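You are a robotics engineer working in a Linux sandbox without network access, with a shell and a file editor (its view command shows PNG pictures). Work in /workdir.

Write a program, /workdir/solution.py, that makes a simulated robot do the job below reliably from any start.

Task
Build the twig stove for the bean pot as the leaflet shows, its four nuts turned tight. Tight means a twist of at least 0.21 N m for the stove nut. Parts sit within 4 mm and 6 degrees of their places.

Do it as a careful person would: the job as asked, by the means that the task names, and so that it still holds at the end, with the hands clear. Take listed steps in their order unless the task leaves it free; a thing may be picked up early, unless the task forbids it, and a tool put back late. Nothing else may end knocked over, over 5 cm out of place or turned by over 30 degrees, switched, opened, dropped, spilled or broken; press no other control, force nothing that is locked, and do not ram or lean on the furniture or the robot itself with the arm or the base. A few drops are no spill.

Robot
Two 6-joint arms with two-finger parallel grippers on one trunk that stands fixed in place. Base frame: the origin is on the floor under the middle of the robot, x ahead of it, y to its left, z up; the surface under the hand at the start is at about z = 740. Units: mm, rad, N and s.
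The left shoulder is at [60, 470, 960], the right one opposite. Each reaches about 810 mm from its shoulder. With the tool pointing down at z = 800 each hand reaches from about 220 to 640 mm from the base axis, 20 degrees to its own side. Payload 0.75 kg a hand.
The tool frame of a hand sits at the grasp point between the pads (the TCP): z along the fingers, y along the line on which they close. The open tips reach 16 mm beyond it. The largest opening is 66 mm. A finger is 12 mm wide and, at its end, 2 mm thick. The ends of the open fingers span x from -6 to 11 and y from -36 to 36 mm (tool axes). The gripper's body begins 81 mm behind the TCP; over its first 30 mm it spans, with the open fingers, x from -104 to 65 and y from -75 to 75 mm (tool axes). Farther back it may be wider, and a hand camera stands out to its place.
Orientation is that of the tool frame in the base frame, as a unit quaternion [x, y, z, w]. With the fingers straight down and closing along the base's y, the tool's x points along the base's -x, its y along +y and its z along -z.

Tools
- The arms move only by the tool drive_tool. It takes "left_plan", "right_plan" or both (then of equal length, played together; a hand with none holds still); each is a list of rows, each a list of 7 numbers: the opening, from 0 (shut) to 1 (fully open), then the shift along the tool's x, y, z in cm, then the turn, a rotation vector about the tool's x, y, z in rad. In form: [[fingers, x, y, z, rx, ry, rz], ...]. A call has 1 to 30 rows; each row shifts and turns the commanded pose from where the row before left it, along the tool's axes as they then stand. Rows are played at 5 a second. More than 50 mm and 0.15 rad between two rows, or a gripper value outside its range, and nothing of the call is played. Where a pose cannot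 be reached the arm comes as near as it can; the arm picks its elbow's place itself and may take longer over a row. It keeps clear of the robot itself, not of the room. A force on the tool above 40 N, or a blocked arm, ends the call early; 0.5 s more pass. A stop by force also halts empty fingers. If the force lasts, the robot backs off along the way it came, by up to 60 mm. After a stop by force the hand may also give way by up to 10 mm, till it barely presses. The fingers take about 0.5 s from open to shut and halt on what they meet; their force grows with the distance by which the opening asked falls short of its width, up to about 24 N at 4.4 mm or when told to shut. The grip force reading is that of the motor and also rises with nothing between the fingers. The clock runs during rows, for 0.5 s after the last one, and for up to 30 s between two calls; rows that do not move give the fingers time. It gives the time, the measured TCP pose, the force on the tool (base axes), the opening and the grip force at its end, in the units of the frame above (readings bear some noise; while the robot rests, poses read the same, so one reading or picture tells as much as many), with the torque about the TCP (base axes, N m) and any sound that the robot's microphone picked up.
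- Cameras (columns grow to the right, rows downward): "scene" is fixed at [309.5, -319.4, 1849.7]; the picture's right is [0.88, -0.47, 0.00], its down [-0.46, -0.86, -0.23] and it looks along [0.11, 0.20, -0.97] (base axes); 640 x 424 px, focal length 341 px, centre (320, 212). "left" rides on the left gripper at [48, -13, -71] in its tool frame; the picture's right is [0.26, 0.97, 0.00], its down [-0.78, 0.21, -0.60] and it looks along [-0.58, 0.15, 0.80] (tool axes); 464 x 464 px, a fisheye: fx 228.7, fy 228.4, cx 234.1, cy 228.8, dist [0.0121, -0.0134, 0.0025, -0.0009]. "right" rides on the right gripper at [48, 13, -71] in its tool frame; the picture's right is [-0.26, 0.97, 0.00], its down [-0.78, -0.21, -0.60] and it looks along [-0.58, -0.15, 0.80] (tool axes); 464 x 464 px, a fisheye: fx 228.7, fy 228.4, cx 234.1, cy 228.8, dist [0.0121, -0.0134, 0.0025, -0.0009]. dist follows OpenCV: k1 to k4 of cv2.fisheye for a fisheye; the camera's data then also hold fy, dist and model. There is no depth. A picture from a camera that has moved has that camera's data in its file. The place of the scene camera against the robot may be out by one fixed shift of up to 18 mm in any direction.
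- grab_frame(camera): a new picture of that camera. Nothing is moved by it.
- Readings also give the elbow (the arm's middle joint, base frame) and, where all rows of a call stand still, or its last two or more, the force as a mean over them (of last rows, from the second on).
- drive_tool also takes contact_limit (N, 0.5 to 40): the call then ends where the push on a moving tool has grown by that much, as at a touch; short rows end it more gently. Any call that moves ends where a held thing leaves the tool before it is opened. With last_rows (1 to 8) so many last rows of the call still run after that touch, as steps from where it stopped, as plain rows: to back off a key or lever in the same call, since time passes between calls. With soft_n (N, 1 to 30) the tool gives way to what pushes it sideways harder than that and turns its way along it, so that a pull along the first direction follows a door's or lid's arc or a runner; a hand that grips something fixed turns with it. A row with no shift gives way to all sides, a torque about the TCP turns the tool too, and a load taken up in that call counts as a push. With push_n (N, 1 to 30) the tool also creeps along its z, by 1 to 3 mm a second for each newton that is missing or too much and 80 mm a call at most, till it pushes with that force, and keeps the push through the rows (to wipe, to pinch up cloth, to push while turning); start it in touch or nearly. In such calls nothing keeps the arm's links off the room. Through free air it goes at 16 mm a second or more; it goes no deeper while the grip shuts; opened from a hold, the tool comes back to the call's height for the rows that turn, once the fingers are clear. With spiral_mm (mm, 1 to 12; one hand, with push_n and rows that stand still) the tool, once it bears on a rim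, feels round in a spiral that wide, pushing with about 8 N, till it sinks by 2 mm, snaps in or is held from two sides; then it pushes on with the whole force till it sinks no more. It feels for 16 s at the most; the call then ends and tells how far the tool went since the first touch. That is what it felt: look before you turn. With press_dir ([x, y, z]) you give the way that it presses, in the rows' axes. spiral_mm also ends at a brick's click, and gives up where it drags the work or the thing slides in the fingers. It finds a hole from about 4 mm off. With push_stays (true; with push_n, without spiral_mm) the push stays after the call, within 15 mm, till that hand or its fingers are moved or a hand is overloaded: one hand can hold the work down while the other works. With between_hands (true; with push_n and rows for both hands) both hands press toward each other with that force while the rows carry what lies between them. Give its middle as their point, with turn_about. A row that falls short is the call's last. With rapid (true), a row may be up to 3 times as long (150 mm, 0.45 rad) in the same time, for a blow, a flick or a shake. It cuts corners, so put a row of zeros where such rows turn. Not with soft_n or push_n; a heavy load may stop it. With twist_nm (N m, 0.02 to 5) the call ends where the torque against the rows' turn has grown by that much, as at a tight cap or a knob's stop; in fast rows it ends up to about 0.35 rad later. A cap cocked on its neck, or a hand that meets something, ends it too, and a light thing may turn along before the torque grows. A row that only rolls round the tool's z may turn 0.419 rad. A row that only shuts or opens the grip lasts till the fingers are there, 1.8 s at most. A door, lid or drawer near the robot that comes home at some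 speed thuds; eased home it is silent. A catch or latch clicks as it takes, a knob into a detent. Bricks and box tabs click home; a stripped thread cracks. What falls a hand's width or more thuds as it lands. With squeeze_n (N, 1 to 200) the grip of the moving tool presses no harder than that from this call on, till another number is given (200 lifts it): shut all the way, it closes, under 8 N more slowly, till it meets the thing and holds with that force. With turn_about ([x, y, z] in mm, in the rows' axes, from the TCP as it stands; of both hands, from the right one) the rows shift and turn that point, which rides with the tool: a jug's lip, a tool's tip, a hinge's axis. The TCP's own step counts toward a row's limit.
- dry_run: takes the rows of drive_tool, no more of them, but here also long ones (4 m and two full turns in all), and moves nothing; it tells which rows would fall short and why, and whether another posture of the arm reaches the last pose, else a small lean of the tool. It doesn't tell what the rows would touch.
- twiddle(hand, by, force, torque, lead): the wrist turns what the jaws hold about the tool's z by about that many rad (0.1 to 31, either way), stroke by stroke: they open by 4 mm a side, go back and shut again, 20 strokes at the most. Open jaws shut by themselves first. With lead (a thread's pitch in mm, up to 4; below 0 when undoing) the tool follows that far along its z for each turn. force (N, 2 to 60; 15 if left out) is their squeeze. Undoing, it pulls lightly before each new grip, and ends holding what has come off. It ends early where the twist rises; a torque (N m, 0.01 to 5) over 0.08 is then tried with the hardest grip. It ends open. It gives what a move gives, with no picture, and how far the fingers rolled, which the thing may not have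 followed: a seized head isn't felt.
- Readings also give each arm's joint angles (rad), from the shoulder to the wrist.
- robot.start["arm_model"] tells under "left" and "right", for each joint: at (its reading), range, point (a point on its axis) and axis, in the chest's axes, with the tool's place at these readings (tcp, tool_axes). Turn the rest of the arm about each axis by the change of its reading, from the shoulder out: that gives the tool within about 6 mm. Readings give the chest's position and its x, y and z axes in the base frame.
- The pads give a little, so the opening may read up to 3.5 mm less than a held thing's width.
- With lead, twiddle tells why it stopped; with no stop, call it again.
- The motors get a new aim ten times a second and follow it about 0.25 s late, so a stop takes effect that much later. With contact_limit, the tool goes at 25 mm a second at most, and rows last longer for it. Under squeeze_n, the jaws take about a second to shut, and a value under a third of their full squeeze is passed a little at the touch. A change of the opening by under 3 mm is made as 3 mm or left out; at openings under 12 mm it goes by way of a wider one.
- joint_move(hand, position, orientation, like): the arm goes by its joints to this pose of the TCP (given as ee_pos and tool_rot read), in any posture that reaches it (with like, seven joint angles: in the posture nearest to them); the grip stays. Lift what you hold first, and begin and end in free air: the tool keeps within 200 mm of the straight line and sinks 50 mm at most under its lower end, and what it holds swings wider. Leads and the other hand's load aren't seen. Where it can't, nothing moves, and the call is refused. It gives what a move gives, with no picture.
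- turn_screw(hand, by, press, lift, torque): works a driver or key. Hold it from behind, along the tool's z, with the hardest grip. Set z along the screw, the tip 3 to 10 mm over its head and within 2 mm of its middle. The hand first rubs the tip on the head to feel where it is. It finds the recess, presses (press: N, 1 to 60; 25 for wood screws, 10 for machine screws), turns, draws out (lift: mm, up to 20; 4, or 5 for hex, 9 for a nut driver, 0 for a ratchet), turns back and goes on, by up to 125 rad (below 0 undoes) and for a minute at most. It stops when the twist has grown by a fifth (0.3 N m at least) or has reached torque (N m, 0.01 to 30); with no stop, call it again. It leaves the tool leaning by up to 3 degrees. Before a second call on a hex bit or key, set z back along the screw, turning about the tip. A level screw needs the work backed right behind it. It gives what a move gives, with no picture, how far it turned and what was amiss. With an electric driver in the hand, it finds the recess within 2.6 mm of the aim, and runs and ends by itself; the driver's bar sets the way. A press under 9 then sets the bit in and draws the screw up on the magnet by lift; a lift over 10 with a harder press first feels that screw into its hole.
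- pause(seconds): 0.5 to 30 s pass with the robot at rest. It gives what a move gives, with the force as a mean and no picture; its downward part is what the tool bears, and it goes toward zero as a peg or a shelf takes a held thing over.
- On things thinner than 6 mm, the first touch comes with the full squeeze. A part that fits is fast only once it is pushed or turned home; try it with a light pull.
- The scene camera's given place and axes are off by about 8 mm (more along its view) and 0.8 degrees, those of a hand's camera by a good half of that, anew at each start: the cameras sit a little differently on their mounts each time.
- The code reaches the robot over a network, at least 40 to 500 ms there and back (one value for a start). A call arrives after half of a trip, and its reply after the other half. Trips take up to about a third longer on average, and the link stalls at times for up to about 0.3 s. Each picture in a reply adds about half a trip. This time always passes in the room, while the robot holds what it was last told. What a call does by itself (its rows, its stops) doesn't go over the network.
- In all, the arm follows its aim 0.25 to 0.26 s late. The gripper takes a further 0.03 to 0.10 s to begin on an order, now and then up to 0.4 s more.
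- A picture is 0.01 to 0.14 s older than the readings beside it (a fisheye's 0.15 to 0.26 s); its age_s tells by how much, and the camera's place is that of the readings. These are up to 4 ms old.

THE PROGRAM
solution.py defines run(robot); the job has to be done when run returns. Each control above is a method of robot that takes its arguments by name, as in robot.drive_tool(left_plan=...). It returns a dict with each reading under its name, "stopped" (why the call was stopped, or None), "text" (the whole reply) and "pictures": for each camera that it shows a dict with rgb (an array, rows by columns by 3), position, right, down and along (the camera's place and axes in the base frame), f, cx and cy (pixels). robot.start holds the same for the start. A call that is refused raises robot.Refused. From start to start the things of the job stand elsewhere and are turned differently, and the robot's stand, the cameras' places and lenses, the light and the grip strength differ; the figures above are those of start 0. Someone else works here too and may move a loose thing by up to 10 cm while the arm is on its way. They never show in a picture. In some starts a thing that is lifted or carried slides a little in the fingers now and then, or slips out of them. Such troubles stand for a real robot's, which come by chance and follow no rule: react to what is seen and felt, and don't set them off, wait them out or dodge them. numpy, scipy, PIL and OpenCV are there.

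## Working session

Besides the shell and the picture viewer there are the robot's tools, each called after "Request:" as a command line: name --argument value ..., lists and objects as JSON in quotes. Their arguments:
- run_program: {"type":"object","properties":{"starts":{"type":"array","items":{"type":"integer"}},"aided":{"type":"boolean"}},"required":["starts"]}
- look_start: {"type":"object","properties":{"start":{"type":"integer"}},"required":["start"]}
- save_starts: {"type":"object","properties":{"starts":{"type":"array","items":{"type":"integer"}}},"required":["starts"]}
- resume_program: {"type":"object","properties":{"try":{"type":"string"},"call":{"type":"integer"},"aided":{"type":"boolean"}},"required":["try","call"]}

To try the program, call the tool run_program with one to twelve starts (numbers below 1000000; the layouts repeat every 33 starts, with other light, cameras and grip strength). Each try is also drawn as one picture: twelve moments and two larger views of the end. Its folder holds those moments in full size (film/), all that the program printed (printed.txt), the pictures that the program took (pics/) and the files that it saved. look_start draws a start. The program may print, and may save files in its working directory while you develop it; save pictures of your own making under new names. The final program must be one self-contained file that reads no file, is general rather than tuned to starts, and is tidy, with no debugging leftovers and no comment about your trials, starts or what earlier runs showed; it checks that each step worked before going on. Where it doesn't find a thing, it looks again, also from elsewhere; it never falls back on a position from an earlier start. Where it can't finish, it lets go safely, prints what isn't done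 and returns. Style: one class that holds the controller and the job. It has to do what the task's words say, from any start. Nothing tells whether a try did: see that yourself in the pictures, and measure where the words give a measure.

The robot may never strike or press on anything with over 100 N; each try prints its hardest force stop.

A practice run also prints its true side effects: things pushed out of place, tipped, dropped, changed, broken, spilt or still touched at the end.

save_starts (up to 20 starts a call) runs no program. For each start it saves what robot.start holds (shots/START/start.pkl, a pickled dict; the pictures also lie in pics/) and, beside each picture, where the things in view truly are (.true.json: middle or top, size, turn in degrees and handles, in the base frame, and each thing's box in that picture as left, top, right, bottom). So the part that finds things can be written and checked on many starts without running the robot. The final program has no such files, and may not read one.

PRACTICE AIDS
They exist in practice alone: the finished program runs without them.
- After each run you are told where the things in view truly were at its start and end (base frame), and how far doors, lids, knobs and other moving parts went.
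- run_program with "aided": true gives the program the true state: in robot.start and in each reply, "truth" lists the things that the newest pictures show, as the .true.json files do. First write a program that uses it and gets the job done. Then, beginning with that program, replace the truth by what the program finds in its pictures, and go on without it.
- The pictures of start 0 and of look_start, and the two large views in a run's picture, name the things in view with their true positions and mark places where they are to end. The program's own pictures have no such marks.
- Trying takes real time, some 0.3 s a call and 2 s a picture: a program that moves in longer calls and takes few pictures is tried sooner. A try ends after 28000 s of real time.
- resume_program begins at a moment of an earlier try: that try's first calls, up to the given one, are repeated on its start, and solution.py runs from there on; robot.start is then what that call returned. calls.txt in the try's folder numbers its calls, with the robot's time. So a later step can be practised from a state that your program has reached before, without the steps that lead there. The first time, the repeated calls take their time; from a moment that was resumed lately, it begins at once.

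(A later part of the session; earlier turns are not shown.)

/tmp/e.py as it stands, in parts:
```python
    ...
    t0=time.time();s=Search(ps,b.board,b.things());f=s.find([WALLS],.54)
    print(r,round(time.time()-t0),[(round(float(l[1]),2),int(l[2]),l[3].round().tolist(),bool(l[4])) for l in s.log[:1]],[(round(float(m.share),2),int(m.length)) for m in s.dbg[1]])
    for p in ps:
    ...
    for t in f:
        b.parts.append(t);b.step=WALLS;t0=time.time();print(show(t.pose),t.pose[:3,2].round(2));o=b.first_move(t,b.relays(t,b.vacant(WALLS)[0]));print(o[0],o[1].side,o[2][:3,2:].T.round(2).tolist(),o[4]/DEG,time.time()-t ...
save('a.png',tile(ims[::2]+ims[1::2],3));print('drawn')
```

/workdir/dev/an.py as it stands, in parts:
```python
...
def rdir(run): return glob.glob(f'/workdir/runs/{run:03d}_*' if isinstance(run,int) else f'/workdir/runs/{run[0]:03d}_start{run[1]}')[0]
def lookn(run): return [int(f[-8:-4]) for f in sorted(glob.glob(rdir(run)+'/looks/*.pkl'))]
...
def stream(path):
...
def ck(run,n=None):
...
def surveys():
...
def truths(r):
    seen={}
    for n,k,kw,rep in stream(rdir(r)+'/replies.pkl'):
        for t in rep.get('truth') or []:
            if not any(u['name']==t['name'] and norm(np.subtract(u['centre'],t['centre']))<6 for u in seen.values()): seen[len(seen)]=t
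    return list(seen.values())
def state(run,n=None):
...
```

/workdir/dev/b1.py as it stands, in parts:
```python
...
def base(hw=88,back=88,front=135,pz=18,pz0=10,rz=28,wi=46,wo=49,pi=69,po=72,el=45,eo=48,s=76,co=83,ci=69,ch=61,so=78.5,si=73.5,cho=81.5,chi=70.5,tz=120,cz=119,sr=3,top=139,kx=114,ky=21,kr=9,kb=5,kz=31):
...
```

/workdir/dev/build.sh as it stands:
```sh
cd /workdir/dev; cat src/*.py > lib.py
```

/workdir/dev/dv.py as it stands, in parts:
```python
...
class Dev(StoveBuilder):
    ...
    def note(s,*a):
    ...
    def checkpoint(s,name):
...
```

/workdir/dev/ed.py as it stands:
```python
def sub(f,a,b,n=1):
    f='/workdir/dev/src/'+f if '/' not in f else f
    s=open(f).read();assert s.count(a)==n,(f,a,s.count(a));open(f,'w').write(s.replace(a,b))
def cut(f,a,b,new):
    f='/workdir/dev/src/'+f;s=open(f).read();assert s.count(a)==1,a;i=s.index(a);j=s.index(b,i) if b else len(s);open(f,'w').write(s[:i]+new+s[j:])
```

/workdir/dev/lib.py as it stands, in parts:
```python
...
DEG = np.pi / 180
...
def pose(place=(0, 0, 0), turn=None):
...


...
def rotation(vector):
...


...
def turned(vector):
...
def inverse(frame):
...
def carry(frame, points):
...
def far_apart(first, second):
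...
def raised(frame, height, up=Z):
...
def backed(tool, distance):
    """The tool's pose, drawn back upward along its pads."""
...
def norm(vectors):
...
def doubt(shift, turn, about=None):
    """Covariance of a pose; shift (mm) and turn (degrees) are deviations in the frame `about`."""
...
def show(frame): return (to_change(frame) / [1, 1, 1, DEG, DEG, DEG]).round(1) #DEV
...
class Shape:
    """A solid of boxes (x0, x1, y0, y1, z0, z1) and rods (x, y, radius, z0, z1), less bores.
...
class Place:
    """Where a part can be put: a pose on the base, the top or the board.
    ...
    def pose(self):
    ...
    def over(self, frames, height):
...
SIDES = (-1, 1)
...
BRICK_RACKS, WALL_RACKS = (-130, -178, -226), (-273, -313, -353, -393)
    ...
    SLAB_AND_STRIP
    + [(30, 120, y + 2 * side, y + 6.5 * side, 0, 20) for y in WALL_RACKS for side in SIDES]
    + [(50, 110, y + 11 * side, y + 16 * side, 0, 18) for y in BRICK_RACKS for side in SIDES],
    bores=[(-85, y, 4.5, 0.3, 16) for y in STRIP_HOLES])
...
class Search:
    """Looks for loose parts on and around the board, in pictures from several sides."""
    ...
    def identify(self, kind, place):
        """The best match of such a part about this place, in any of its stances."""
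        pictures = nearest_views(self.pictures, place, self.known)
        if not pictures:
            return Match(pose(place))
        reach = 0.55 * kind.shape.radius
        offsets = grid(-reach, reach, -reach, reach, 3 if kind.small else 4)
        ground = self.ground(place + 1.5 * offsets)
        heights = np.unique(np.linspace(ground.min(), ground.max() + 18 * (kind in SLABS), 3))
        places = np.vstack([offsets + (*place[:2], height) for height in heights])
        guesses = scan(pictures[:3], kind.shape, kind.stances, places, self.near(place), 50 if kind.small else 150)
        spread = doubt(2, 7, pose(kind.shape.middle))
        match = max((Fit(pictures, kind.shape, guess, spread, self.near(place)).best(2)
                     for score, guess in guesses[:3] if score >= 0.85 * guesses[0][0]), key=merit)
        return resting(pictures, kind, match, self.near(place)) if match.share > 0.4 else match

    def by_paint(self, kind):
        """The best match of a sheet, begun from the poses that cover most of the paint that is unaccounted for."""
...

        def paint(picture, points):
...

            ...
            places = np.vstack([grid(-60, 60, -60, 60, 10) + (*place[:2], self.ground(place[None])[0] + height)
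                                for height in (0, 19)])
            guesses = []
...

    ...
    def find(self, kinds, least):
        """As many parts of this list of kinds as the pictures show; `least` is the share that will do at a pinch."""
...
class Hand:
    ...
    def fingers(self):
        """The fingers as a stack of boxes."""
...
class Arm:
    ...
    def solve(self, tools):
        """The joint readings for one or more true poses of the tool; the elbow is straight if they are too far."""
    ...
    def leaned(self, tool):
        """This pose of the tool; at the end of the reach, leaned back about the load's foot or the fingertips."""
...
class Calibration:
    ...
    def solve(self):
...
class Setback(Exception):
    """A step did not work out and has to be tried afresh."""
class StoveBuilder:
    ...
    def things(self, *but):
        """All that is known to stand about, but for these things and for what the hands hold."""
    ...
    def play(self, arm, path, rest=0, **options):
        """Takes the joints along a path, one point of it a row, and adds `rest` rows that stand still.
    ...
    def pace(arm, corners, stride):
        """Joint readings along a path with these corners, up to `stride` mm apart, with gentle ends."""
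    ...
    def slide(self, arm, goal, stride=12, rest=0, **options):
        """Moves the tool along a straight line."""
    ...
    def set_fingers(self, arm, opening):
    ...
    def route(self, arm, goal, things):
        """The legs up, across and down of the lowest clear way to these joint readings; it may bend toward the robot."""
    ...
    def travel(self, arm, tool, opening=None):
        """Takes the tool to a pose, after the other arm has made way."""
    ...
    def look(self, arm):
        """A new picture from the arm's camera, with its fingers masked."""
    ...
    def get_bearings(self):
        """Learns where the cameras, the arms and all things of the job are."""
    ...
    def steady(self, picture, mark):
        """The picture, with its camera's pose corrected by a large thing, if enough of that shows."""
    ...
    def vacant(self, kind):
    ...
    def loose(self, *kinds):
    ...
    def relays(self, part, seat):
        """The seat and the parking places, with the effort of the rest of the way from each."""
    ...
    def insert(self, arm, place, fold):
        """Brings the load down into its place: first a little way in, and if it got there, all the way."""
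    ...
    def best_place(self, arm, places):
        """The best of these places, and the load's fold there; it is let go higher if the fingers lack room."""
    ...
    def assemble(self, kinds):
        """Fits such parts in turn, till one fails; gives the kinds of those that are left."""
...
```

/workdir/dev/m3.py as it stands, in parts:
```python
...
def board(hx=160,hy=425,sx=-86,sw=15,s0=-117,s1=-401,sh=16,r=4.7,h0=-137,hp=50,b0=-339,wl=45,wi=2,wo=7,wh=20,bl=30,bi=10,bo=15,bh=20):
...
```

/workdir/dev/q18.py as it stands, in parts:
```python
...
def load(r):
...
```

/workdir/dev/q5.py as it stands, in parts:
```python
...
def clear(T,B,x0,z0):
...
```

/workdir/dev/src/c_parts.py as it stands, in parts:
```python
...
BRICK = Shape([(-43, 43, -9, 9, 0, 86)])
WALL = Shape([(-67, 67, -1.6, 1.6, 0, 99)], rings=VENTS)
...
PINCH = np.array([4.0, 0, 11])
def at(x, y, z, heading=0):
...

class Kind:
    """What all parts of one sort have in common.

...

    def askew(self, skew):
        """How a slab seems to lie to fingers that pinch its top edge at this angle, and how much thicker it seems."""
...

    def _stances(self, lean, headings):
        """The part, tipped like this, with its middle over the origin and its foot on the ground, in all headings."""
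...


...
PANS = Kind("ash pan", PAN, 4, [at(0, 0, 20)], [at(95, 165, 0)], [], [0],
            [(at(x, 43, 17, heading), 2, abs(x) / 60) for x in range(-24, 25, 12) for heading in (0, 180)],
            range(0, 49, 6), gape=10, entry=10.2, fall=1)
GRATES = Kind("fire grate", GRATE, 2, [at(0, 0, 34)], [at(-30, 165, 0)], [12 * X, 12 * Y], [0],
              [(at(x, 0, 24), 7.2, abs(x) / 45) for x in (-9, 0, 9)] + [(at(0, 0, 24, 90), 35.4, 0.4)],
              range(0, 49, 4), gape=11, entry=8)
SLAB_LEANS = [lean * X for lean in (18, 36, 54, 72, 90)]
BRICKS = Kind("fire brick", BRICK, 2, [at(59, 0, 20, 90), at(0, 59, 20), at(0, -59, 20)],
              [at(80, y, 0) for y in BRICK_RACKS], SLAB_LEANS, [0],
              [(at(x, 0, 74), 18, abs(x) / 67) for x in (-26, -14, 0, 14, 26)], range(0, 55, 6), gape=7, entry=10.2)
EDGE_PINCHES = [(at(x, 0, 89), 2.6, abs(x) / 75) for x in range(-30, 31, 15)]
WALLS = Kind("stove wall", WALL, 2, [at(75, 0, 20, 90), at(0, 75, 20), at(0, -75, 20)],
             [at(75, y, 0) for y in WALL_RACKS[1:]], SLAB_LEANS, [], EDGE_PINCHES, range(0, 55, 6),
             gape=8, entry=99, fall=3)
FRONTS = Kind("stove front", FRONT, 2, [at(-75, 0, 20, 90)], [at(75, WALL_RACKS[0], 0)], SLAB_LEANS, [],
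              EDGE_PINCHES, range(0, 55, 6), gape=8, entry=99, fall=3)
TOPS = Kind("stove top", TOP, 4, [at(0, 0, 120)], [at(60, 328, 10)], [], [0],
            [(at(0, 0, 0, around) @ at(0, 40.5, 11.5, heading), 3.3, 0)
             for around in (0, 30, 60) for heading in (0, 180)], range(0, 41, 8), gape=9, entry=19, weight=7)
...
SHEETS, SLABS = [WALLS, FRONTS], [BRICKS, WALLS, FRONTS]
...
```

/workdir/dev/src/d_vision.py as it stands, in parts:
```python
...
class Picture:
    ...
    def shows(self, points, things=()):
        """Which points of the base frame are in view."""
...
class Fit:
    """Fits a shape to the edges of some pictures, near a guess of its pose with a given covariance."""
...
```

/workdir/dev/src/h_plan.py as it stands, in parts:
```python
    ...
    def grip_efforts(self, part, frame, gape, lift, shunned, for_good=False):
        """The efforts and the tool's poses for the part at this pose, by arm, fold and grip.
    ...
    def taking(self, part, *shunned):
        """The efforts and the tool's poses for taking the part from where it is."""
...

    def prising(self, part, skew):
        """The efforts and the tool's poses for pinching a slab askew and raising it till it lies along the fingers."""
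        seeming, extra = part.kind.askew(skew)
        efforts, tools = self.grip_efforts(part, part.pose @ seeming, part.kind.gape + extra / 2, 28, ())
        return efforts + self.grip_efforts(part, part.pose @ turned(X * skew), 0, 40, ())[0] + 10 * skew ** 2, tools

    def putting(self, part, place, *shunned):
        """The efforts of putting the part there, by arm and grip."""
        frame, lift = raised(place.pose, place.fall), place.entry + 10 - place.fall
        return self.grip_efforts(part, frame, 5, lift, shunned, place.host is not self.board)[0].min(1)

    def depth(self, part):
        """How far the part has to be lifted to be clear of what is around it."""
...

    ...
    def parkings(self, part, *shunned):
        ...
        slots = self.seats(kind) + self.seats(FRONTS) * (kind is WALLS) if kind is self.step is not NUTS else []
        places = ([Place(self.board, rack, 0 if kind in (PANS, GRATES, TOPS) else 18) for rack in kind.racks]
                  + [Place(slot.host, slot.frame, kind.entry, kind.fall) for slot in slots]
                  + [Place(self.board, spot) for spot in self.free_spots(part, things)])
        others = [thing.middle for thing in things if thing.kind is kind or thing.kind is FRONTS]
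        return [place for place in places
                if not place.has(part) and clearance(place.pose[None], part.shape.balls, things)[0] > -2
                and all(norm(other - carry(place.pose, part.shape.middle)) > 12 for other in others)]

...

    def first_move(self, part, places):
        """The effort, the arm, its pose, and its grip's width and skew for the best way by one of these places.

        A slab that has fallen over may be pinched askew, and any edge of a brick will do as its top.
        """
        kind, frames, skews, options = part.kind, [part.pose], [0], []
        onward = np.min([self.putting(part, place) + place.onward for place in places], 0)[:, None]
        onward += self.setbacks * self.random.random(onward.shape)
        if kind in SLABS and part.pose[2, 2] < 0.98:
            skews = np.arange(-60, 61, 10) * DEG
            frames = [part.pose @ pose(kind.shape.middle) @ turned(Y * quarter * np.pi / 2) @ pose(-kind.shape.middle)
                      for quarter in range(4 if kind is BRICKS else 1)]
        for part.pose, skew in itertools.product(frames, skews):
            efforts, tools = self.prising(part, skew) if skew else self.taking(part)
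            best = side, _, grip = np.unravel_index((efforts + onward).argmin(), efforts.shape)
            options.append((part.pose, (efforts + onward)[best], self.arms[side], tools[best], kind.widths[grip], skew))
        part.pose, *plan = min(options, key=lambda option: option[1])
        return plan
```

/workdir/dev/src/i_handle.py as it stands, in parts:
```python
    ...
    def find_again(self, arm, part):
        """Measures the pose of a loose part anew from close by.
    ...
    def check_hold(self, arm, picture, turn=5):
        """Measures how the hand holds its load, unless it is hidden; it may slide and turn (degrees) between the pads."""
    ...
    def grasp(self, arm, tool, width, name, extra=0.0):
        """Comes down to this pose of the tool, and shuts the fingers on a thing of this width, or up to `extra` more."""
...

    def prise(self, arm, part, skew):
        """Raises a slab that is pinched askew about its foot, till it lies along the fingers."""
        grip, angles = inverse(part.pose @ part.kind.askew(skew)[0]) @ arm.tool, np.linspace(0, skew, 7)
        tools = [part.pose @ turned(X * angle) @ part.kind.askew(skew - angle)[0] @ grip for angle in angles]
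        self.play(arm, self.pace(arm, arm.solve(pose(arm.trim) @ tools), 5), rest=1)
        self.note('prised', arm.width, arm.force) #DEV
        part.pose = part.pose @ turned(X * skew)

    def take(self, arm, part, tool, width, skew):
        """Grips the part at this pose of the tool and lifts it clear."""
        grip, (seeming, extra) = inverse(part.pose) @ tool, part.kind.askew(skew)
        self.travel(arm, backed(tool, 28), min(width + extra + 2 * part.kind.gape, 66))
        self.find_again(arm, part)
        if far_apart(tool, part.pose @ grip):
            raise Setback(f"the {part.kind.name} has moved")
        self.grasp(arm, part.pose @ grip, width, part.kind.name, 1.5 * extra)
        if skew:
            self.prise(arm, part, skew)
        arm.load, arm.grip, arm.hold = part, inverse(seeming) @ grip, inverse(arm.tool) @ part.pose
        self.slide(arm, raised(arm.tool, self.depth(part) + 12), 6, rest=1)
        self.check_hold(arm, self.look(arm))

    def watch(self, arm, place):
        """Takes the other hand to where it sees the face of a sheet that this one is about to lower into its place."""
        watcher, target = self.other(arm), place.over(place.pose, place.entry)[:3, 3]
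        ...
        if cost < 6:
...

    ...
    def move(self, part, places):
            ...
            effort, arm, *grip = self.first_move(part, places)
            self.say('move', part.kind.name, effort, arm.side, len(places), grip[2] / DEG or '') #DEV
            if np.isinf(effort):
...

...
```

```bash
cd /workdir/dev; cat > /tmp/e2.py <<'E'
from ed import sub, cut
cut('c_parts.py','    def askew(','    def _stances','')
sub('c_parts.py','''class Kind:
''','''def quarters(shape):
    """A slab's four frames in which one or another of its edges is the top, and the opposite one is at the origin."""
    length, _, height = np.ptp(shape.bounds, axis=0)
    return [pose(shape.middle, rotation(Y * index * np.pi / 2)) @ pose(-Z * size / 2)
            for index, size in enumerate((height, length, height, length))]


class Skew:
    """A shallow pinch at an angle to a slab's faces, on the edge that is the top in the given quarter."""

    DEPTH, SHALLOWER = 13, 10

    def __init__(self, shape, quarter, angle):
        self.quarter, self.angle = quarter, angle
        self.corner = 2 * carry(inverse(quarter), shape.middle) + Y * np.sign(angle) * shape.bounds[1, 1]

    def extra(self, share=0.0):
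        """How much thicker the slab seems to the fingers, once it is raised by this share of the angle."""
        angle = (1 - share) * abs(self.angle)
        return self.DEPTH * np.tan(angle) + 2 * abs(self.corner[1]) * (1 / np.cos(angle) - 1)

    def rise(self, share):
        """The slab's turn about its foot, by this share of the angle."""
        return self.quarter @ turned(X * share * self.angle) @ inverse(self.quarter)

    def seeming(self, share=0.0):
        """How the slab then seems to lie to the fingers."""
        shift = self.SHALLOWER * Z - np.sign(self.angle) * self.extra(share) / 2 * Y - self.corner
        turn = pose(self.corner, rotation(X * (1 - share) * self.angle))
        return self.rise(share) @ self.quarter @ turn @ pose(shift) @ inverse(self.quarter)


class Kind:
''')
sub('c_parts.py','''SLAB_LEANS = [lean * X for lean in (18, 36, 54, 72, 90)]
''','''LEANS = [lean * X for lean in range(18, 181, 18)]
''')
sub('c_parts.py','''SLAB_LEANS, [0],
              [(at(x, 0, 74), 18''','''LEANS[:5], [0],
              [(at(x, 0, 69), 18''')
sub('c_parts.py','SLAB_LEANS','LEANS',2)
sub('c_parts.py','''EDGE_PINCHES = [(at(x, 0, 89), 2.6, abs(x) / 75) for x in range(-30, 31, 15)]
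''','''EDGE_PINCHES = ([(at(x, 0, 82), 2.6, abs(x) / 75) for x in range(-30, 31, 15)]
                + [(quarter @ at(x, 0, z), 2.6, 4 + abs(x) / 40)
                   for quarter, z in zip(quarters(WALL)[1:], (117, 82, 117)) for x in range(-24, 25, 8)])
''')
sub('c_parts.py','entry=99, fall=3','entry=99, fall=9',2)
cut('h_plan.py','    def prising','    def depth','''    def prising(self, part, skew):
        """The efforts and the tool's poses for pinching a slab askew and raising it till it lies along the fingers."""
        efforts, tools = self.grip_efforts(part, part.pose @ skew.seeming(), part.kind.gape + skew.extra() / 2, 28, ())
        for share in (0, 0.5, 1):
            efforts += self.grip_efforts(part, part.pose @ skew.seeming(share), skew.extra(share) / 2, 40, ())[0] / 3
        heights = (inverse(skew.quarter) @ part.kind.folds[:, None] @ part.kind.grips @ pose(PINCH))[..., 2, 3]
        return np.where(heights > skew.corner[2] - 18, efforts + 10 * skew.angle ** 2, np.inf), tools

''')
cut('h_plan.py','    def first_move',None,'''    def first_move(self, part, places):
        """The effort, the arm, its pose, and its grip's width and skew for the best way by one of these places.

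        A slab that has fallen over may be pinched askew, and any edge of a brick will do as its top.
        """
        kind, ways, options = part.kind, [(part.pose, None)], []
        onward = np.min([self.putting(part, place) + place.onward for place in places], 0)[:, None]
        onward += self.setbacks * self.random.random(onward.shape)
        if kind in SLABS and abs(part.pose[2, 1]) > 0.1:
            angles = -np.sign(part.pose[2, 1]) * np.arange(0, 61, 10) * DEG
            ways += [(part.pose @ quarter, Skew(BRICK, pose(), angle)) if kind is BRICKS
                     else (part.pose, Skew(part.shape, quarter, angle))
                     for quarter in quarters(part.shape) for angle in angles]
        for part.pose, skew in ways:
            efforts, tools = self.prising(part, skew) if skew else self.taking(part)
            best = side, _, grip = np.unravel_index((efforts + onward).argmin(), efforts.shape)
            options.append((part.pose, (efforts + onward)[best], self.arms[side], tools[best], kind.widths[grip], skew))
        part.pose, *plan = min(options, key=lambda option: option[1])
        return plan

''')
sub('h_plan.py','''        places = ([Place(self.board, rack, 0 if kind in (PANS, GRATES, TOPS) else 18) for rack in kind.racks]
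''','''        racks = kind.racks + [rack @ inverse(quarter) for rack in WALLS.racks + FRONTS.racks
                              for quarter in quarters(WALL)[1::2] if kind in SHEETS and part.pose[2, 2] < 0.98]
        places = ([Place(self.board, rack, 0 if kind in (PANS, GRATES, TOPS) else 18) for rack in racks]
''')
sub('h_plan.py','''        others = [thing.middle for thing in things if thing.kind is kind or thing.kind is FRONTS]''','''        others = [thing.middle for thing in things if thing.kind in (kind, *SHEETS)]''')
sub('h_plan.py','''all(norm(other - carry(place.pose, part.shape.middle)) > 12 for''','''all(norm((other - carry(place.pose, part.shape.middle)) * [1, 1, 0.5]) > 12 for''')
cut('i_handle.py','    def prise(','    def watch(','''    def prise(self, arm, part, skew):
        """Raises a slab that is pinched askew about its foot, till it lies along the fingers."""
        grip = inverse(part.pose @ skew.seeming()) @ arm.tool
        tools = [part.pose @ skew.seeming(share) @ grip for share in np.linspace(0, 1, 7)]
        self.play(arm, self.pace(arm, arm.solve(pose(arm.trim) @ tools), 5), rest=1)
        self.note('prised', arm.width, arm.force) #DEV
        part.pose = part.pose @ skew.rise(1)

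    def take(self, arm, part, tool, width, skew):
        """Grips the part at this pose of the tool and lifts it clear."""
        grip, extra = inverse(part.pose) @ tool, skew.extra() if skew else 0
        self.travel(arm, backed(tool, 33 if part.kind in SLABS else 28), min(width + extra + 2 * part.kind.gape, 66))
        self.find_again(arm, part)
        if far_apart(tool, part.pose @ grip):
            raise Setback(f"the {part.kind.name} has moved")
        self.grasp(arm, part.pose @ grip, width, part.kind.name, 1.5 * extra)
        if skew:
            self.prise(arm, part, skew)
            grip = inverse(skew.rise(1)) @ skew.seeming(1) @ inverse(skew.seeming()) @ grip
        arm.load, arm.grip, arm.hold = part, grip, inverse(arm.tool) @ part.pose
        self.slide(arm, raised(arm.tool, self.depth(part) + 12), 6, rest=1)
        self.check_hold(arm, self.look(arm))

''')
sub('i_handle.py',"grip[2] / DEG or ''","'' if not grip[2] else ('skew', round(grip[2].angle / DEG), show(grip[2].quarter)[4])")
E
python - < /tmp/e2.py; sh build.sh; sed -i 's/,\[(round(float(m.share),2),int(m.length)) for m in s.dbg\[1\]\]//; s/o\[4\]\/DEG/o[4] and (o[4].angle\/DEG,show(o[4].quarter)[4])/' /tmp/e.py; python - < /tmp/e.py
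```

```text
(58, 109) 5 [(0.77, 1101, [409.0, -260.0, 762.0], True)]
[ 420.3 -211.5  763.3   90.8  -15.1   -6. ] [-0.23 -0.97 -0.03]Traceback (most recent call last):
  File "<stdin>", line 19, in <module>
  File "/workdir/dev/lib.py", line 1763, in relays
    efforts = np.array([self.putting(part, place).ravel() for place in places])
                        ^^^^^^^^^^^^
AttributeError: 'StoveBuilder' object has no attribute 'putting'
```

```bash
cd /workdir/dev; cat > /tmp/e2.py <<'E'
from ed import sub, cut
sub('h_plan.py','''    def depth(''','''    def putting(self, part, place, *shunned):
        """The efforts of putting the part there, by arm and grip."""
        frame, lift = raised(place.pose, place.fall), place.entry + 10 - place.fall
        return self.grip_efforts(part, frame, 5, lift, shunned, place.host is not self.board)[0].min(1)

    def depth(''')
E
python - < /tmp/e2.py; sh build.sh; python - < /tmp/e.py
```

```text
(58, 109) 5 [(0.77, 1101, [409.0, -260.0, 762.0], True)]
[ 420.3 -211.5  763.3   90.8  -15.1   -6. ] [-0.23 -0.97 -0.03]
inf left [[0.92, 0.38, 0.1], [363.89, -292.24, 756.6]] None 7.851250410079956
(50, 37) 5 [(0.73, 839, [426.0, -360.0, 794.0], True)]
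[ 425.4 -390.   833.     0.3  170.    58.4] [ 0.01  0.61 -0.79]
27.47056630098991 right [[0.59, 0.49, -0.64], [372.26, -381.01, 821.58]] None 7.773549795150757
(46, 37) 5 [(0.69, 644, [451.0, -422.0, 786.0], True)]
[ 451.1 -458.2  752.1   -0.4   70.7  164.8] [0.   0.72 0.69]
9.96077596618604 right [[-0.2, -0.27, -0.94], [472.35, -390.07, 823.71]] (np.float64(-29.999999999999996), np.float64(0.0)) 7.076655864715576
drawn
```

```bash
cd /workdir/dev; cat > q38.py <<'E'
from an import *
def cases():
  for r,n0,ns in [((58,109),384,(402,404)),((50,37),305,(311,313)),((46,37),205,(211,213))]:
    c=max(k for k in (int(f.split('_')[-1][:-4]) for f in glob.glob(rdir(r)+'/ck_*')) if k<n0)
    b=state(r,c);b.setbacks=1
    rs={k:rep for k,_,kw,rep in stream(rdir(r)+'/replies.pkl') if k==n0-3}
    w=min(b.loose(WALLS),key=lambda p:norm(p.middle-rs[n0-3]['right_ee_pos']));b.parts.remove(w)
    f='/tmp/fall%d_%d.pkl'%r
    if not os.path.exists(f):
        ps=[b.steady(look(r,n),b.board) for n in ns]
        pickle.dump(Search(ps,b.board,b.things()).find([WALLS],.54)[0],open(f,'wb'))
    t=pickle.load(open(f,'rb'));b.parts.append(t);b.step=WALLS
    yield r,b,t
def table(b,t):
    pl=b.relays(t,b.vacant(t.kind)[0])
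    print([(p.pose[:3,3].round().tolist(),round(p.pose[0,2]),round(float(p.onward),1),round(float(b.putting(t,p).min()),1)) for p in pl])
    print('plain',b.taking(t)[0].min())
    for q in quarters(t.shape):
        print(show(q)[4],np.array([b.prising(t,Skew(t.shape,q,-np.sign(t.pose[2,1])*a*DEG))[0].min() for a in range(0,71,10)]).round(1))
E
cat > /tmp/e.py <<'E'
import os
from q38 import *
for r,b,t in cases():
    print(r,show(b.loose(FRONTS)[0].pose),carry(t.pose,[(x,0,z) for x in (-67,67) for z in (0,99)]).round().tolist());table(b,t)
E
sed -i '1i import os' q38.py; python - < /tmp/e.py
```

```text
(58, 109) [ 457.8 -384.2  751.9   -2.5    0.4    0.2] [[355.0, -196.0, 757.0], [333.0, -292.0, 753.0], [485.0, -227.0, 770.0], [462.0, -323.0, 766.0]]
[([242.0, -92.0, 772.0], 0, 0.0, 1.7), ([459.0, -423.0, 752.0], 0, 4.7, 0.0), ([459.0, -463.0, 752.0], 0, 4.7, 0.0), ([459.0, -503.0, 752.0], 0, 4.7, 0.0), ([508.0, -422.0, 819.0], -1, 7.9, 1.5), ([409.0, -423.0, 819.0], 1, 7.2, 0.4), ([508.0, -462.0, 819.0], -1, 18.9, 4.0), ([409.0, -463.0, 819.0], 1, 7.1, 0.4), ([508.0, -502.0, 819.0], -1, 18.9, 4.0), ([409.0, -503.0, 819.0], 1, 7.1, 0.4), ([242.0, -92.0, 772.0], 0, 6.4, 1.7), ([392.0, -92.0, 772.0], 0, 4.7, 0.0)]
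plain inf
0.0 [inf inf inf inf inf inf inf inf]
90.0 [inf inf inf inf inf inf inf inf]
180.0 [inf inf inf inf inf inf inf inf]
-90.0 [inf inf inf inf inf inf inf inf]
(50, 37) [ 458.8 -385.   751.7   -0.8   -1.3    0.5] [[492.0, -390.0, 833.0], [493.0, -329.0, 755.0], [358.0, -390.0, 833.0], [359.0, -329.0, 755.0]]
[([521.0, -113.0, 772.0], 0, 0.0, 2.3), ([458.0, -425.0, 752.0], 0, 5.4, 0.0), ([508.0, -426.0, 819.0], -1, 8.3, 2.1), ([409.0, -425.0, 819.0], 1, 7.4, 0.6), ([521.0, -113.0, 772.0], 0, 7.5, 2.3), ([447.0, -37.0, 772.0], 0, 7.4, 2.2), ([446.0, -187.0, 772.0], 0, 7.4, 1.7), ([371.0, -112.0, 772.0], 0, 5.4, 0.0)]
plain 8.994187392858644
0.0 [inf inf inf inf inf inf inf inf]
90.0 [22.6 20.4 36.3 20.5 19.6 20.5 22.6 25.6]
180.0 [ inf  inf  inf 12.2 13.  16.6 22.2 30.7]
-90.0 [ inf  inf  inf  inf 40.6 22.1 22.4 24.6]
(46, 37) [ 457.7 -385.6  751.4   -2.2    0.1   -0.4] [[518.0, -459.0, 753.0], [518.0, -387.0, 821.0], [384.0, -458.0, 752.0], [384.0, -386.0, 820.0]]
[([521.0, -113.0, 772.0], 0, 0.0, 2.3), ([458.0, -426.0, 751.0], 0, 5.4, 0.0), ([507.0, -426.0, 818.0], -1, 8.3, 2.2), ([408.0, -425.0, 818.0], 1, 7.4, 0.6), ([521.0, -113.0, 772.0], 0, 7.5, 2.3), ([446.0, -37.0, 772.0], 0, 7.4, 2.2), ([445.0, -187.0, 772.0], 0, 7.4, 1.7), ([371.0, -112.0, 772.0], 0, 5.4, 0.0)]
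plain inf
0.0 [inf inf inf 6.6 inf inf inf inf]
90.0 [ inf 26.7 20.3 20.7 23.2 24.  25.8 26.3]
180.0 [inf inf inf inf inf inf inf inf]
-90.0 [ inf  inf  inf  inf 23.1 23.  24.  26.3]
```

```bash
cd /workdir/dev; cat > /tmp/e2.py <<'E'
from ed import sub, cut
sub('c_parts.py','''    """A shallow pinch at an angle to a slab's faces, on the edge that is the top in the given quarter."""

    DEPTH, SHALLOWER = 13, 10
''','''    """A pinch at an angle to a slab's faces, and then less deep, on the edge that is the top in the given quarter."""

    DEPTH, LESS = 13, 10
''')
sub('c_parts.py','self.SHALLOWER * Z','self.LESS * bool(self.angle) * Z')
sub('h_plan.py','''        """The efforts and the tool's poses for pinching a slab askew and raising it till it lies along the fingers."""
''','''        """The efforts and the tool's poses for pinching a slab askew and raising it till it lies along the fingers.

        On the way, the fingers are taken to overlap, so that nothing else can be between them.
        """
''')
sub('h_plan.py','skew.extra(share) / 2, 40','-4, 40')
sub('h_plan.py','''            ways += [(part.pose @ quarter, Skew(BRICK, pose(), angle)) if kind is BRICKS
                     else (part.pose, Skew(part.shape, quarter, angle))
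                     for''','''            ways = [(part.pose @ quarter, Skew(BRICK, pose(), angle)) if kind is BRICKS
                    else (part.pose, Skew(part.shape, quarter, angle))
                    for''')
E
python - < /tmp/e2.py; sh build.sh; cat > /tmp/e.py <<'E'
from q38 import *
print([t for t in look((58,109),415).truth if t['name']=='stove wall' and t.get('tilt')])
for r,b,t in cases():
    if r[0]==50: continue
    if r[0]==58:
        print(t.middle,show(b.board.pose))
        for ns in ((413,415),(420,422),(427,429)):
            ps=[b.steady(look(r,n),b.board) for n in ns]
            m=Search(ps,b.board,b.things(t)).by_paint(WALLS);t.pose=m.pose;print(m.share,t.middle,carry(t.pose,[(x,0,z) for x in (-67,67) for z in (0,99)]).round().tolist())
    table(b,t)
E
python - < /tmp/e.py | grep -v "^\[(\["
```

```text
[{'name': 'stove wall', 'centre': [407.0, -259.0, 763.0], 'size': [134.0, 3.0, 99.0], 'yaw': -14.0, 'tilt': 92, 'foot_top_z': [752.0, 773.0]}]
[ 408.96 -259.67  761.57] [ 383.  -109.7  751.7   -0.1   -0.     0.1]
0.7354728033888541 [ 409.06 -260.11  762.3 ] [[356.0, -196.0, 756.0], [333.0, -293.0, 754.0], [485.0, -228.0, 771.0], [462.0, -324.0, 768.0]]
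0.796589772996966 [ 409.12 -259.95  763.16] [[356.0, -196.0, 756.0], [333.0, -292.0, 755.0], [485.0, -228.0, 772.0], [462.0, -324.0, 770.0]]
0.7496414037336047 [ 409.2  -260.06  762.47] [[356.0, -196.0, 756.0], [333.0, -292.0, 754.0], [485.0, -228.0, 771.0], [462.0, -324.0, 769.0]]
plain inf
0.0 [inf inf inf inf inf inf inf inf]
90.0 [inf inf inf inf inf inf inf inf]
180.0 [ inf  inf  inf  inf  inf  inf 27.8 28.4]
-90.0 [inf inf inf inf inf inf inf inf]
plain inf
0.0 [inf inf inf inf inf inf inf inf]
90.0 [ inf 26.1 20.3 20.6 23.5  inf 35.3 35.3]
180.0 [inf inf inf inf inf inf inf inf]
-90.0 [ inf  inf  inf  inf 23.2 22.8 24.2 26.5]
```

```bash
cd /workdir/dev; cat > /tmp/e.py <<'E'
from an import *
r=(58,107);b=state(r,799)
tg=carry(b.board.pose,(80,-178,10));ps=[]
for n in lookn(r):
    if n>800 and len(ps)<8:
        d=pickle.load(open(rdir(r)+'/looks/%04d.pkl'%n,'rb'))
        if norm(np.array(d['data']['position'])-tg)<270:
            p=look(r,n)
            if p.shows(tg[None],b.things())[0]: ps.append(b.steady(p,b.board))
print([(p.eye-tg).round().tolist() for p in ps])
def sh(x0,x1,h,a=11,c=16): return Shape([(x0,x1,y+a*s,y+c*s,0,h) for y in BRICK_RACKS for s in SIDES])
def sw(x0,x1,h): return Shape([(x0,x1,y+2*s,y+6.5*s,0,h) for y in WALL_RACKS for s in SIDES])
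def f(s): 
    m=Fit(ps,s,b.board.pose,doubt(.5,.05),b.things(b.board)).best(1);return round(float(m.share),2)
for x0,x1 in ((50,110),(45,115),(55,105)): print(x0,[f(sh(x0,x1,h)) for h in (10,12,14,16,18,20)])
print([f(sw(30,120,h)) for h in (14,16,18,20,22,24)])
E
python - < /tmp/e.py
```

```text
[[-109.0, 11.0, 191.0], [-54.0, -150.0, 195.0], [37.0, 13.0, 182.0], [138.0, -1.0, 179.0], [-166.0, 6.0, 193.0], [91.0, -70.0, 197.0], [-182.0, -10.0, 192.0]]
50 [0.74, 0.74, 0.7, 0.63, 0.6, 0.53]
45 [0.58, 0.59, 0.58, 0.51, 0.46, 0.41]
55 [0.7, 0.69, 0.68, 0.62, 0.56, 0.51]
[0.52, 0.54, 0.54, 0.6, 0.6, 0.56]
```

```bash
cd /workdir/dev; sed -i '/^for x0,x1/,$d' /tmp/e.py; cat >> /tmp/e.py <<'E'
for a,c in ((10,16),(10,15),(11,16),(10.5,16.5),(11,17),(9.5,15.5)): print(a,c,[f(sh(50,110,h,a,c)) for h in (8,10,12)])
def sw(a,c,h,x0=30): return Shape([(x0,150-x0,y+a*s,y+c*s,0,h) for y in WALL_RACKS for s in SIDES])
for a,c in ((2,6.5),(2,8),(2.5,7.5),(2.5,8.5),(3,9),(2,7)): print(a,c,[f(sw(a,c,h)) for h in (16,18,20)])
E
python - < /tmp/e.py
```

```text
[[-109.0, 11.0, 191.0], [-54.0, -150.0, 195.0], [37.0, 13.0, 182.0], [138.0, -1.0, 179.0], [-166.0, 6.0, 193.0], [91.0, -70.0, 197.0], [-182.0, -10.0, 192.0]]
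10 16 [0.63, 0.67, 0.64]
10 15 [0.53, 0.55, 0.54]
11 16 [0.66, 0.74, 0.74]
10.5 16.5 [0.69, 0.73, 0.71]
11 17 [0.64, 0.69, 0.66]
9.5 15.5 [0.53, 0.54, 0.52]
2 6.5 [0.54, 0.54, 0.6]
2 8 [0.64, 0.73, 0.74]
2.5 7.5 [0.52, 0.69, 0.73]
2.5 8.5 [0.65, 0.73, 0.72]
3 9 [0.62, 0.67, 0.63]
2 7 [0.53, 0.62, 0.67]
```

```bash
cd /workdir/dev; cat > /tmp/e2.py <<'E'
from ed import sub, cut
sub('c_parts.py','y + 2 * side, y + 6.5 * side, 0, 20)','y + 2.3 * side, y + 8.1 * side, 0, 19)')
sub('c_parts.py','y + 11 * side, y + 16 * side, 0, 18)','y + 10.8 * side, y + 16.2 * side, 0, 11)')
sub('d_wsearch.py','ground.max() + 18 * (kind in SLABS)','ground.max() + 12 * (kind is BRICKS)')
sub('d_wsearch.py','for height in (0, 19)])','for height in (0, 15)])')
E
python - < /tmp/e2.py; sh build.sh; cat > /tmp/e.py <<'E'
from q38 import *
for r,b,t in cases():
    if r[0]==58: table(b,t)
E
python - < /tmp/e.py | grep -v "^\[(\["
cat > stub_drop.py <<'E'
import sys,time
sys.path.insert(0,'/workdir/dev')
from dv import *
import lib
lib.print=lambda *a:None
class Drop(Dev):
    MOST=40
    def put(s,arm,places):
        part=arm.load
        if part.kind in SLABS and not getattr(part,'dropped',0) and (part.kind is not BRICKS or s.random.random()<.5):
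            part.dropped=1
            place,fold=s.best_place(arm,places)
            tool=place.over(place.pose,place.entry+14)@fold@inverse(arm.hold)
            legs=s.route(arm,arm.solve(arm.leaned(tool)),s.things())
            path=np.vstack([s.pace(arm,leg,st) for leg,st in zip(legs,(30,42,25)) if len(leg)>1])
            k=int(s.random.integers(4,12));s.play(arm,path[:k]);s.set_fingers(arm,arm.width+8);arm.load=None
            s.checkpoint('dropped')
            raise Setback('TEST DROP')
        part.dropped=1
        super().put(arm,places)
def run(robot):
    try:
        b=Drop(robot);b.get_bearings();b.random=np.random.default_rng(int(b.base.pose[0,3]*100))
        print([k.name for k in b.assemble([BRICKS]*3+[WALLS]*3+[FRONTS])])
    except SystemExit as x: print(x)
E
cp stub_drop.py ../solution.py; python q18.py 107 109 2>&1 | tail -5
```

```text
plain inf
0.0 [inf inf inf inf inf inf inf inf]
90.0 [ inf  inf  inf  inf  inf 28.7 28.9 28. ]
180.0 [inf inf inf inf inf inf inf inf]
-90.0 [inf inf inf inf inf inf inf inf]
Still running in the background as job /tmp/bash_jobs.1000/d00077d9610d (pid 17247).
```

```bash
kill -- -$(cat /tmp/bash_jobs.1000/d00077d9610d/pid); cd /workdir/dev; cat q18.py; python - <<'E'
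from an import *
for r in surveys():
    c=ck(r);print(r[1],show(c['base'].pose)[:2].round().astype(int).tolist(),end='; ')
E
```

```text
from an import *
from multiprocessing import Pool
def load(r):
    b,_=survey(r,0);b.parts=pickle.load(open('/tmp/parts%d.pkl'%r[1],'rb'))
    for p in b.parts: p.kind=next(k for k in STEPS if k.name==p.kind.name);p.shape=p.kind.shape;p.fitted=False
    b.in_work=None
    return b
def one(r):
    b=load(r);t0=time.time();o=['%d'%r[1]]
    def move(part,places):
        c,a,t,w=b.first_move(part,places);L='Y' if part.kind is BARS else part.kind.name.split()[1][0].upper()
        if np.isinf(c): o.append('%s!!(%.0f)'%(L,b.taking(part)[0].min()));raise Setback()
        hold=inverse(t)@part.pose
        a.load,a.hold,a.width=part,hold,w
        try: p,_=b.best_place(a,places)
        except Setback: o.append(L+'?!');raise
        finally: a.load=None
        part.pose=p.pose;o.append('%s%s%.0f%s%s'%(L,a.side[0],c,'~'*(len(places)>1),'^'*bool(p.fall>part.kind.fall*(p.entry>0))))
        if part.kind is TOPS: o[-1]+='[%.0f %.2f %.2f]'%(np.arccos(-t[2,2])/DEG,a.overload(a.solve(t),7,(t@hold)[:3,3]),min(a.overload(a.solve(p.pose@f@inverse(hold)),7,p.pose[:3,3]) for f in TOPS.folds))
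    b.move=move;b.tighten=lambda n,s:o.append('t%d'%len(b.stroke(s)[1]));b.checkpoint=lambda *a:None
    def drag(arm,tool,way,width):
        b.shift_stove(b.dragged(carry(inverse(b.base.pose)@tool,PINCH),way/10,10)[-1]@inverse(b.base.pose));o.append('DRAG%s%s>%s%s'%(arm.side[0],way[:2].round(),show(b.base.pose)[[0,1,5]].round(),b.remoteness(b.base.pose).round()))
    b.drag=drag
    for b.step in STEPS:
        if b.step in (PANS,BRICKS):
            try: b.arrange()
            except Setback: o.append('ARR!')
        while b.loose(b.step):
            try: b.fit_next()
            except Setback:
                p,s=b.next_pair(b.loose(b.step),b.vacant(b.step));p.pose=s.pose;p.fitted=True;o.append('XX')
    return ' '.join(x for x in o if x[2:].strip('~') not in list('01234567') or x[0]=='t' and int(x[1:])<8)+' %ds'%(time.time()-t0)
if __name__=='__main__':
    for o in Pool(2).imap(one,[x for x in surveys() if (len(sys.argv)<2 or x[1] in map(int,sys.argv[1:])) and x[1]!=63]): print(o,flush=True)
33 [490, -64]; 34 [498, 0]; 35 [546, -12]; 36 [445, -58]; 37 [447, -111]; 38 [492, -57]; 39 [441, -102]; 40 [538, -6]; 41 [443, -12]; 42 [544, -106]; 43 [379, -97]; 44 [442, 4]; 45 [438, -54]; 46 [486, -56]; 47 [443, -8]; 48 [446, -9]; 49 [488, -64]; 50 [540, -23]; 51 [422, -55]; 52 [443, -64]; 53 [541, -17]; 54 [477, -51]; 55 [478, -167]; 56 [538, -57]; 57 [444, -94]; 58 [482, -58]; 59 [492, -11]; 60 [444, -56]; 61 [577, 18]; 62 [546, -13]; 63 [437, -54]; 64 [525, -55]; 65 [442, -11]; 
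```

Request:
run_program --starts '[36,41,45,52]' --aided true

```text
start 36: the program ran to its end; ended at 1653 s after 913 calls; force stops 2, the hardest at 40 N; side effects: stove wall1 was dropped, not set down; stove brick2 was dropped, not set down; stove wall3 was dropped, not set down; stove wall2 was dropped, not set down; picture: runs/061_start36/film.png
truly, at the start (base frame, mm): stove base middle [419.0, -58.0, 821.0], turned -90.0 degrees; ash pan middle [477.0, 107.0, 763.0], turned -90.0 degrees; fire grate middle [352.0, 107.0, 766.0], turned -90.0 degrees; fire brick middle [462.0, -188.0, 795.0], turned 0.0 degrees; fire brick middle [462.0, -236.0, 795.0], turned 0.0 degrees; fire brick middle [462.0, -284.0, 795.0], turned 0.0 degrees; stove wall middle [457.0, -451.0, 801.0], turned 0.0 degrees; stove wall middle [457.0, -411.0, 801.0], turned 0.0 degrees; stove wall middle [457.0, -371.0, 801.0], turned 0.0 degrees; stove front middle [457.0, -331.0, 801.0], turned 0.0 degrees; stove top middle [442.0, 270.0, 771.0], turned -90.0 degrees; pot rest middle [355.0, -171.0, 774.0], turned 176.0 degrees; pot rest middle [338.0, -506.0, 749.0], turned -170.0 degrees; pot rest middle [215.0, -172.0, 762.0], turned 117.0 degrees; pot rest middle [215.0, -409.0, 762.0], turned 107.0 degrees; twig bar middle [360.0, -240.0, 770.0], turned -109.0 degrees
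truly, at the end (base frame, mm): stove base middle [419.0, -58.0, 821.0], turned -90.0 degrees; ash pan middle [477.0, 107.0, 763.0], turned -90.0 degrees; fire grate middle [352.0, 107.0, 766.0], turned -90.0 degrees; fire brick middle [443.0, -103.0, 814.0], turned 0.0 degrees; fire brick middle [443.0, 2.0, 815.0], turned 0.0 degrees; fire brick middle [501.0, -59.0, 815.0], turned -174.0 degrees; stove wall middle [442.0, 16.0, 821.0], turned 0.0 degrees; stove wall middle [443.0, -132.0, 821.0], turned -180.0 degrees; stove wall middle [518.0, -57.0, 821.0], turned 90.0 degrees; stove front middle [368.0, -58.0, 821.0], turned -90.0 degrees; stove top middle [442.0, 270.0, 771.0], turned -90.0 degrees; pot rest middle [355.0, -171.0, 774.0], turned 176.0 degrees; pot rest middle [338.0, -506.0, 749.0], turned -170.0 degrees; pot rest middle [215.0, -172.0, 762.0], turned 117.0 degrees; pot rest middle [215.0, -409.0, 762.0], turned 107.0 degrees; twig bar middle [360.0, -240.0, 770.0], turned -109.0 degrees
[]

start 41: the program ran to its end; ended at 1003 s after 368 calls; force stops 1, the hardest at 40 N; side effects: none; picture: runs/061_start41/film.png
truly, at the start (base frame, mm): stove base middle [418.0, -12.0, 821.0], turned -89.0 degrees; ash pan middle [239.0, 3.0, 763.0], turned 2.0 degrees; fire grate middle [350.0, 152.0, 766.0], turned -89.0 degrees; fire brick middle [463.0, -142.0, 795.0], turned 1.0 degrees; fire brick middle [463.0, -190.0, 795.0], turned 1.0 degrees; fire brick middle [464.0, -238.0, 795.0], turned 1.0 degrees; stove wall middle [460.0, -405.0, 801.0], turned 1.0 degrees; stove wall middle [460.0, -365.0, 801.0], turned 1.0 degrees; stove wall middle [460.0, -325.0, 801.0], turned 1.0 degrees; stove front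 middle [459.0, -285.0, 801.0], turned 1.0 degrees; stove top middle [438.0, 316.0, 771.0], turned -89.0 degrees; pot rest middle [379.0, -226.0, 774.0], turned 45.0 degrees; pot rest middle [216.0, -245.0, 762.0], turned -121.0 degrees; pot rest middle [260.0, -253.0, 774.0], turned -113.0 degrees; pot rest middle [210.0, -151.0, 762.0], turned -55.0 degrees; twig bar middle [221.0, -327.0, 764.0], turned 134.0 degrees
truly, at the end (base frame, mm): stove base middle [418.0, -12.0, 821.0], turned -89.0 degrees; ash pan middle [239.0, 3.0, 763.0], turned 2.0 degrees; fire grate middle [350.0, 152.0, 766.0], turned -89.0 degrees; fire brick middle [466.0, -122.0, 794.0], turned 1.0 degrees; fire brick middle [500.0, -12.0, 815.0], turned 173.0 degrees; fire brick middle [443.0, -71.0, 815.0], turned 1.0 degrees; stove wall middle [461.0, -405.0, 801.0], turned 1.0 degrees; stove wall middle [460.0, -365.0, 801.0], turned 1.0 degrees; stove wall middle [460.0, -325.0, 801.0], turned 1.0 degrees; stove front middle [459.0, -285.0, 801.0], turned 1.0 degrees; stove top middle [438.0, 316.0, 771.0], turned -89.0 degrees; pot rest middle [380.0, -226.0, 774.0], turned 45.0 degrees; pot rest middle [216.0, -245.0, 762.0], turned -121.0 degrees; pot rest middle [260.0, -253.0, 774.0], turned -113.0 degrees; pot rest middle [210.0, -151.0, 762.0], turned -55.0 degrees; twig bar middle [189.0, -349.0, 758.0], turned 121.0 degrees
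['fire brick', 'stove wall', 'stove wall', 'stove wall', 'stove front']

start 45: the program ran to its end; ended at 1688 s after 765 calls; force stops 0; side effects: stove wall2 was dropped, not set down; stove wall0 was dropped, not set down; stove brick0 was dropped, not set down; stove wall1 was dropped, not set down; picture: runs/061_start45/film.png
truly, at the start (base frame, mm): stove base middle [417.0, -53.0, 821.0], turned -89.0 degrees; ash pan middle [472.0, 113.0, 763.0], turned -89.0 degrees; fire grate middle [368.0, 128.0, 766.0], turned -177.0 degrees; fire brick middle [463.0, -182.0, 795.0], turned 1.0 degrees; fire brick middle [464.0, -230.0, 795.0], turned 1.0 degrees; fire brick middle [465.0, -278.0, 795.0], turned 1.0 degrees; stove wall middle [463.0, -445.0, 801.0], turned 1.0 degrees; stove wall middle [462.0, -405.0, 801.0], turned 1.0 degrees; stove wall middle [461.0, -365.0, 801.0], turned 1.0 degrees; stove front middle [461.0, -325.0, 801.0], turned 1.0 degrees; stove top middle [434.0, 275.0, 771.0], turned -89.0 degrees; pot rest middle [346.0, -311.0, 774.0], turned 37.0 degrees; pot rest middle [239.0, -317.0, 774.0], turned 16.0 degrees; pot rest middle [234.0, -88.0, 774.0], turned 144.0 degrees; pot rest middle [236.0, -256.0, 774.0], turned -37.0 degrees; twig bar middle [251.0, -530.0, 746.0], turned 17.0 degrees
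truly, at the end (base frame, mm): stove base middle [417.0, -53.0, 821.0], turned -89.0 degrees; ash pan middle [472.0, 113.0, 763.0], turned -89.0 degrees; fire grate middle [368.0, 128.0, 766.0], turned -177.0 degrees; fire brick middle [440.0, -9.0, 814.0], turned 1.0 degrees; fire brick middle [498.0, -52.0, 815.0], turned 92.0 degrees; fire brick middle [440.0, -113.0, 815.0], turned 1.0 degrees; stove wall middle [499.0, -506.0, 749.0], turned 9.0 degrees; stove wall middle [515.0, -51.0, 821.0], turned 91.0 degrees; stove wall middle [441.0, -128.0, 821.0], turned -179.0 degrees; stove front middle [460.0, -324.0, 801.0], turned 1.0 degrees; stove top middle [434.0, 275.0, 771.0], turned -89.0 degrees; pot rest middle [346.0, -310.0, 774.0], turned 37.0 degrees; pot rest middle [239.0, -317.0, 774.0], turned 16.0 degrees; pot rest middle [234.0, -88.0, 774.0], turned 144.0 degrees; pot rest middle [236.0, -256.0, 774.0], turned -37.0 degrees; twig bar middle [251.0, -530.0, 746.0], turned 17.0 degrees
['stove wall', 'stove front']

start 52: the program ran to its end; ended at 777 s after 364 calls; force stops 0; side effects: stove wall0 is still touched; picture: runs/061_start52/film.png
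truly, at the start (base frame, mm): stove base middle [419.0, -67.0, 821.0], turned -90.0 degrees; ash pan middle [478.0, 98.0, 763.0], turned -90.0 degrees; fire grate middle [353.0, 98.0, 766.0], turned -90.0 degrees; fire brick middle [462.0, -197.0, 795.0], turned 0.0 degrees; fire brick middle [462.0, -245.0, 795.0], turned 0.0 degrees; fire brick middle [462.0, -293.0, 795.0], turned 0.0 degrees; stove wall middle [457.0, -460.0, 801.0], turned 0.0 degrees; stove wall middle [457.0, -420.0, 801.0], turned 0.0 degrees; stove wall middle [457.0, -380.0, 801.0], turned 0.0 degrees; stove front middle [457.0, -340.0, 801.0], turned 0.0 degrees; stove top middle [443.0, 261.0, 771.0], turned -90.0 degrees; pot rest middle [246.0, -388.0, 774.0], turned -173.0 degrees; pot rest middle [209.0, -213.0, 762.0], turned -48.0 degrees; pot rest middle [225.0, -291.0, 774.0], turned -63.0 degrees; pot rest middle [271.0, -173.0, 774.0], turned 8.0 degrees; twig bar middle [246.0, -458.0, 770.0], turned 21.0 degrees
truly, at the end (base frame, mm): stove base middle [406.0, -67.0, 821.0], turned -88.0 degrees; ash pan middle [478.0, 98.0, 763.0], turned -90.0 degrees; fire grate middle [353.0, 98.0, 766.0], turned -90.0 degrees; fire brick middle [428.0, -7.0, 815.0], turned -178.0 degrees; fire brick middle [488.0, -64.0, 815.0], turned 92.0 degrees; fire brick middle [431.0, -125.0, 815.0], turned -178.0 degrees; stove wall middle [470.0, -481.0, 960.0], turned 35.0 degrees; stove wall middle [456.0, -400.0, 811.0], turned 0.0 degrees; stove wall middle [457.0, -378.0, 801.0], turned 0.0 degrees; stove front middle [457.0, -339.0, 801.0], turned 0.0 degrees; stove top middle [443.0, 261.0, 771.0], turned -90.0 degrees; pot rest middle [246.0, -388.0, 774.0], turned -173.0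 degrees; pot rest middle [209.0, -213.0, 762.0], turned -48.0 degrees; pot rest middle [225.0, -291.0, 774.0], turned -63.0 degrees; pot rest middle [272.0, -172.0, 774.0], turned 8.0 degrees; twig bar middle [246.0, -458.0, 770.0], turned 21.0 degrees
['stove wall', 'stove wall', 'stove wall', 'stove front']
```

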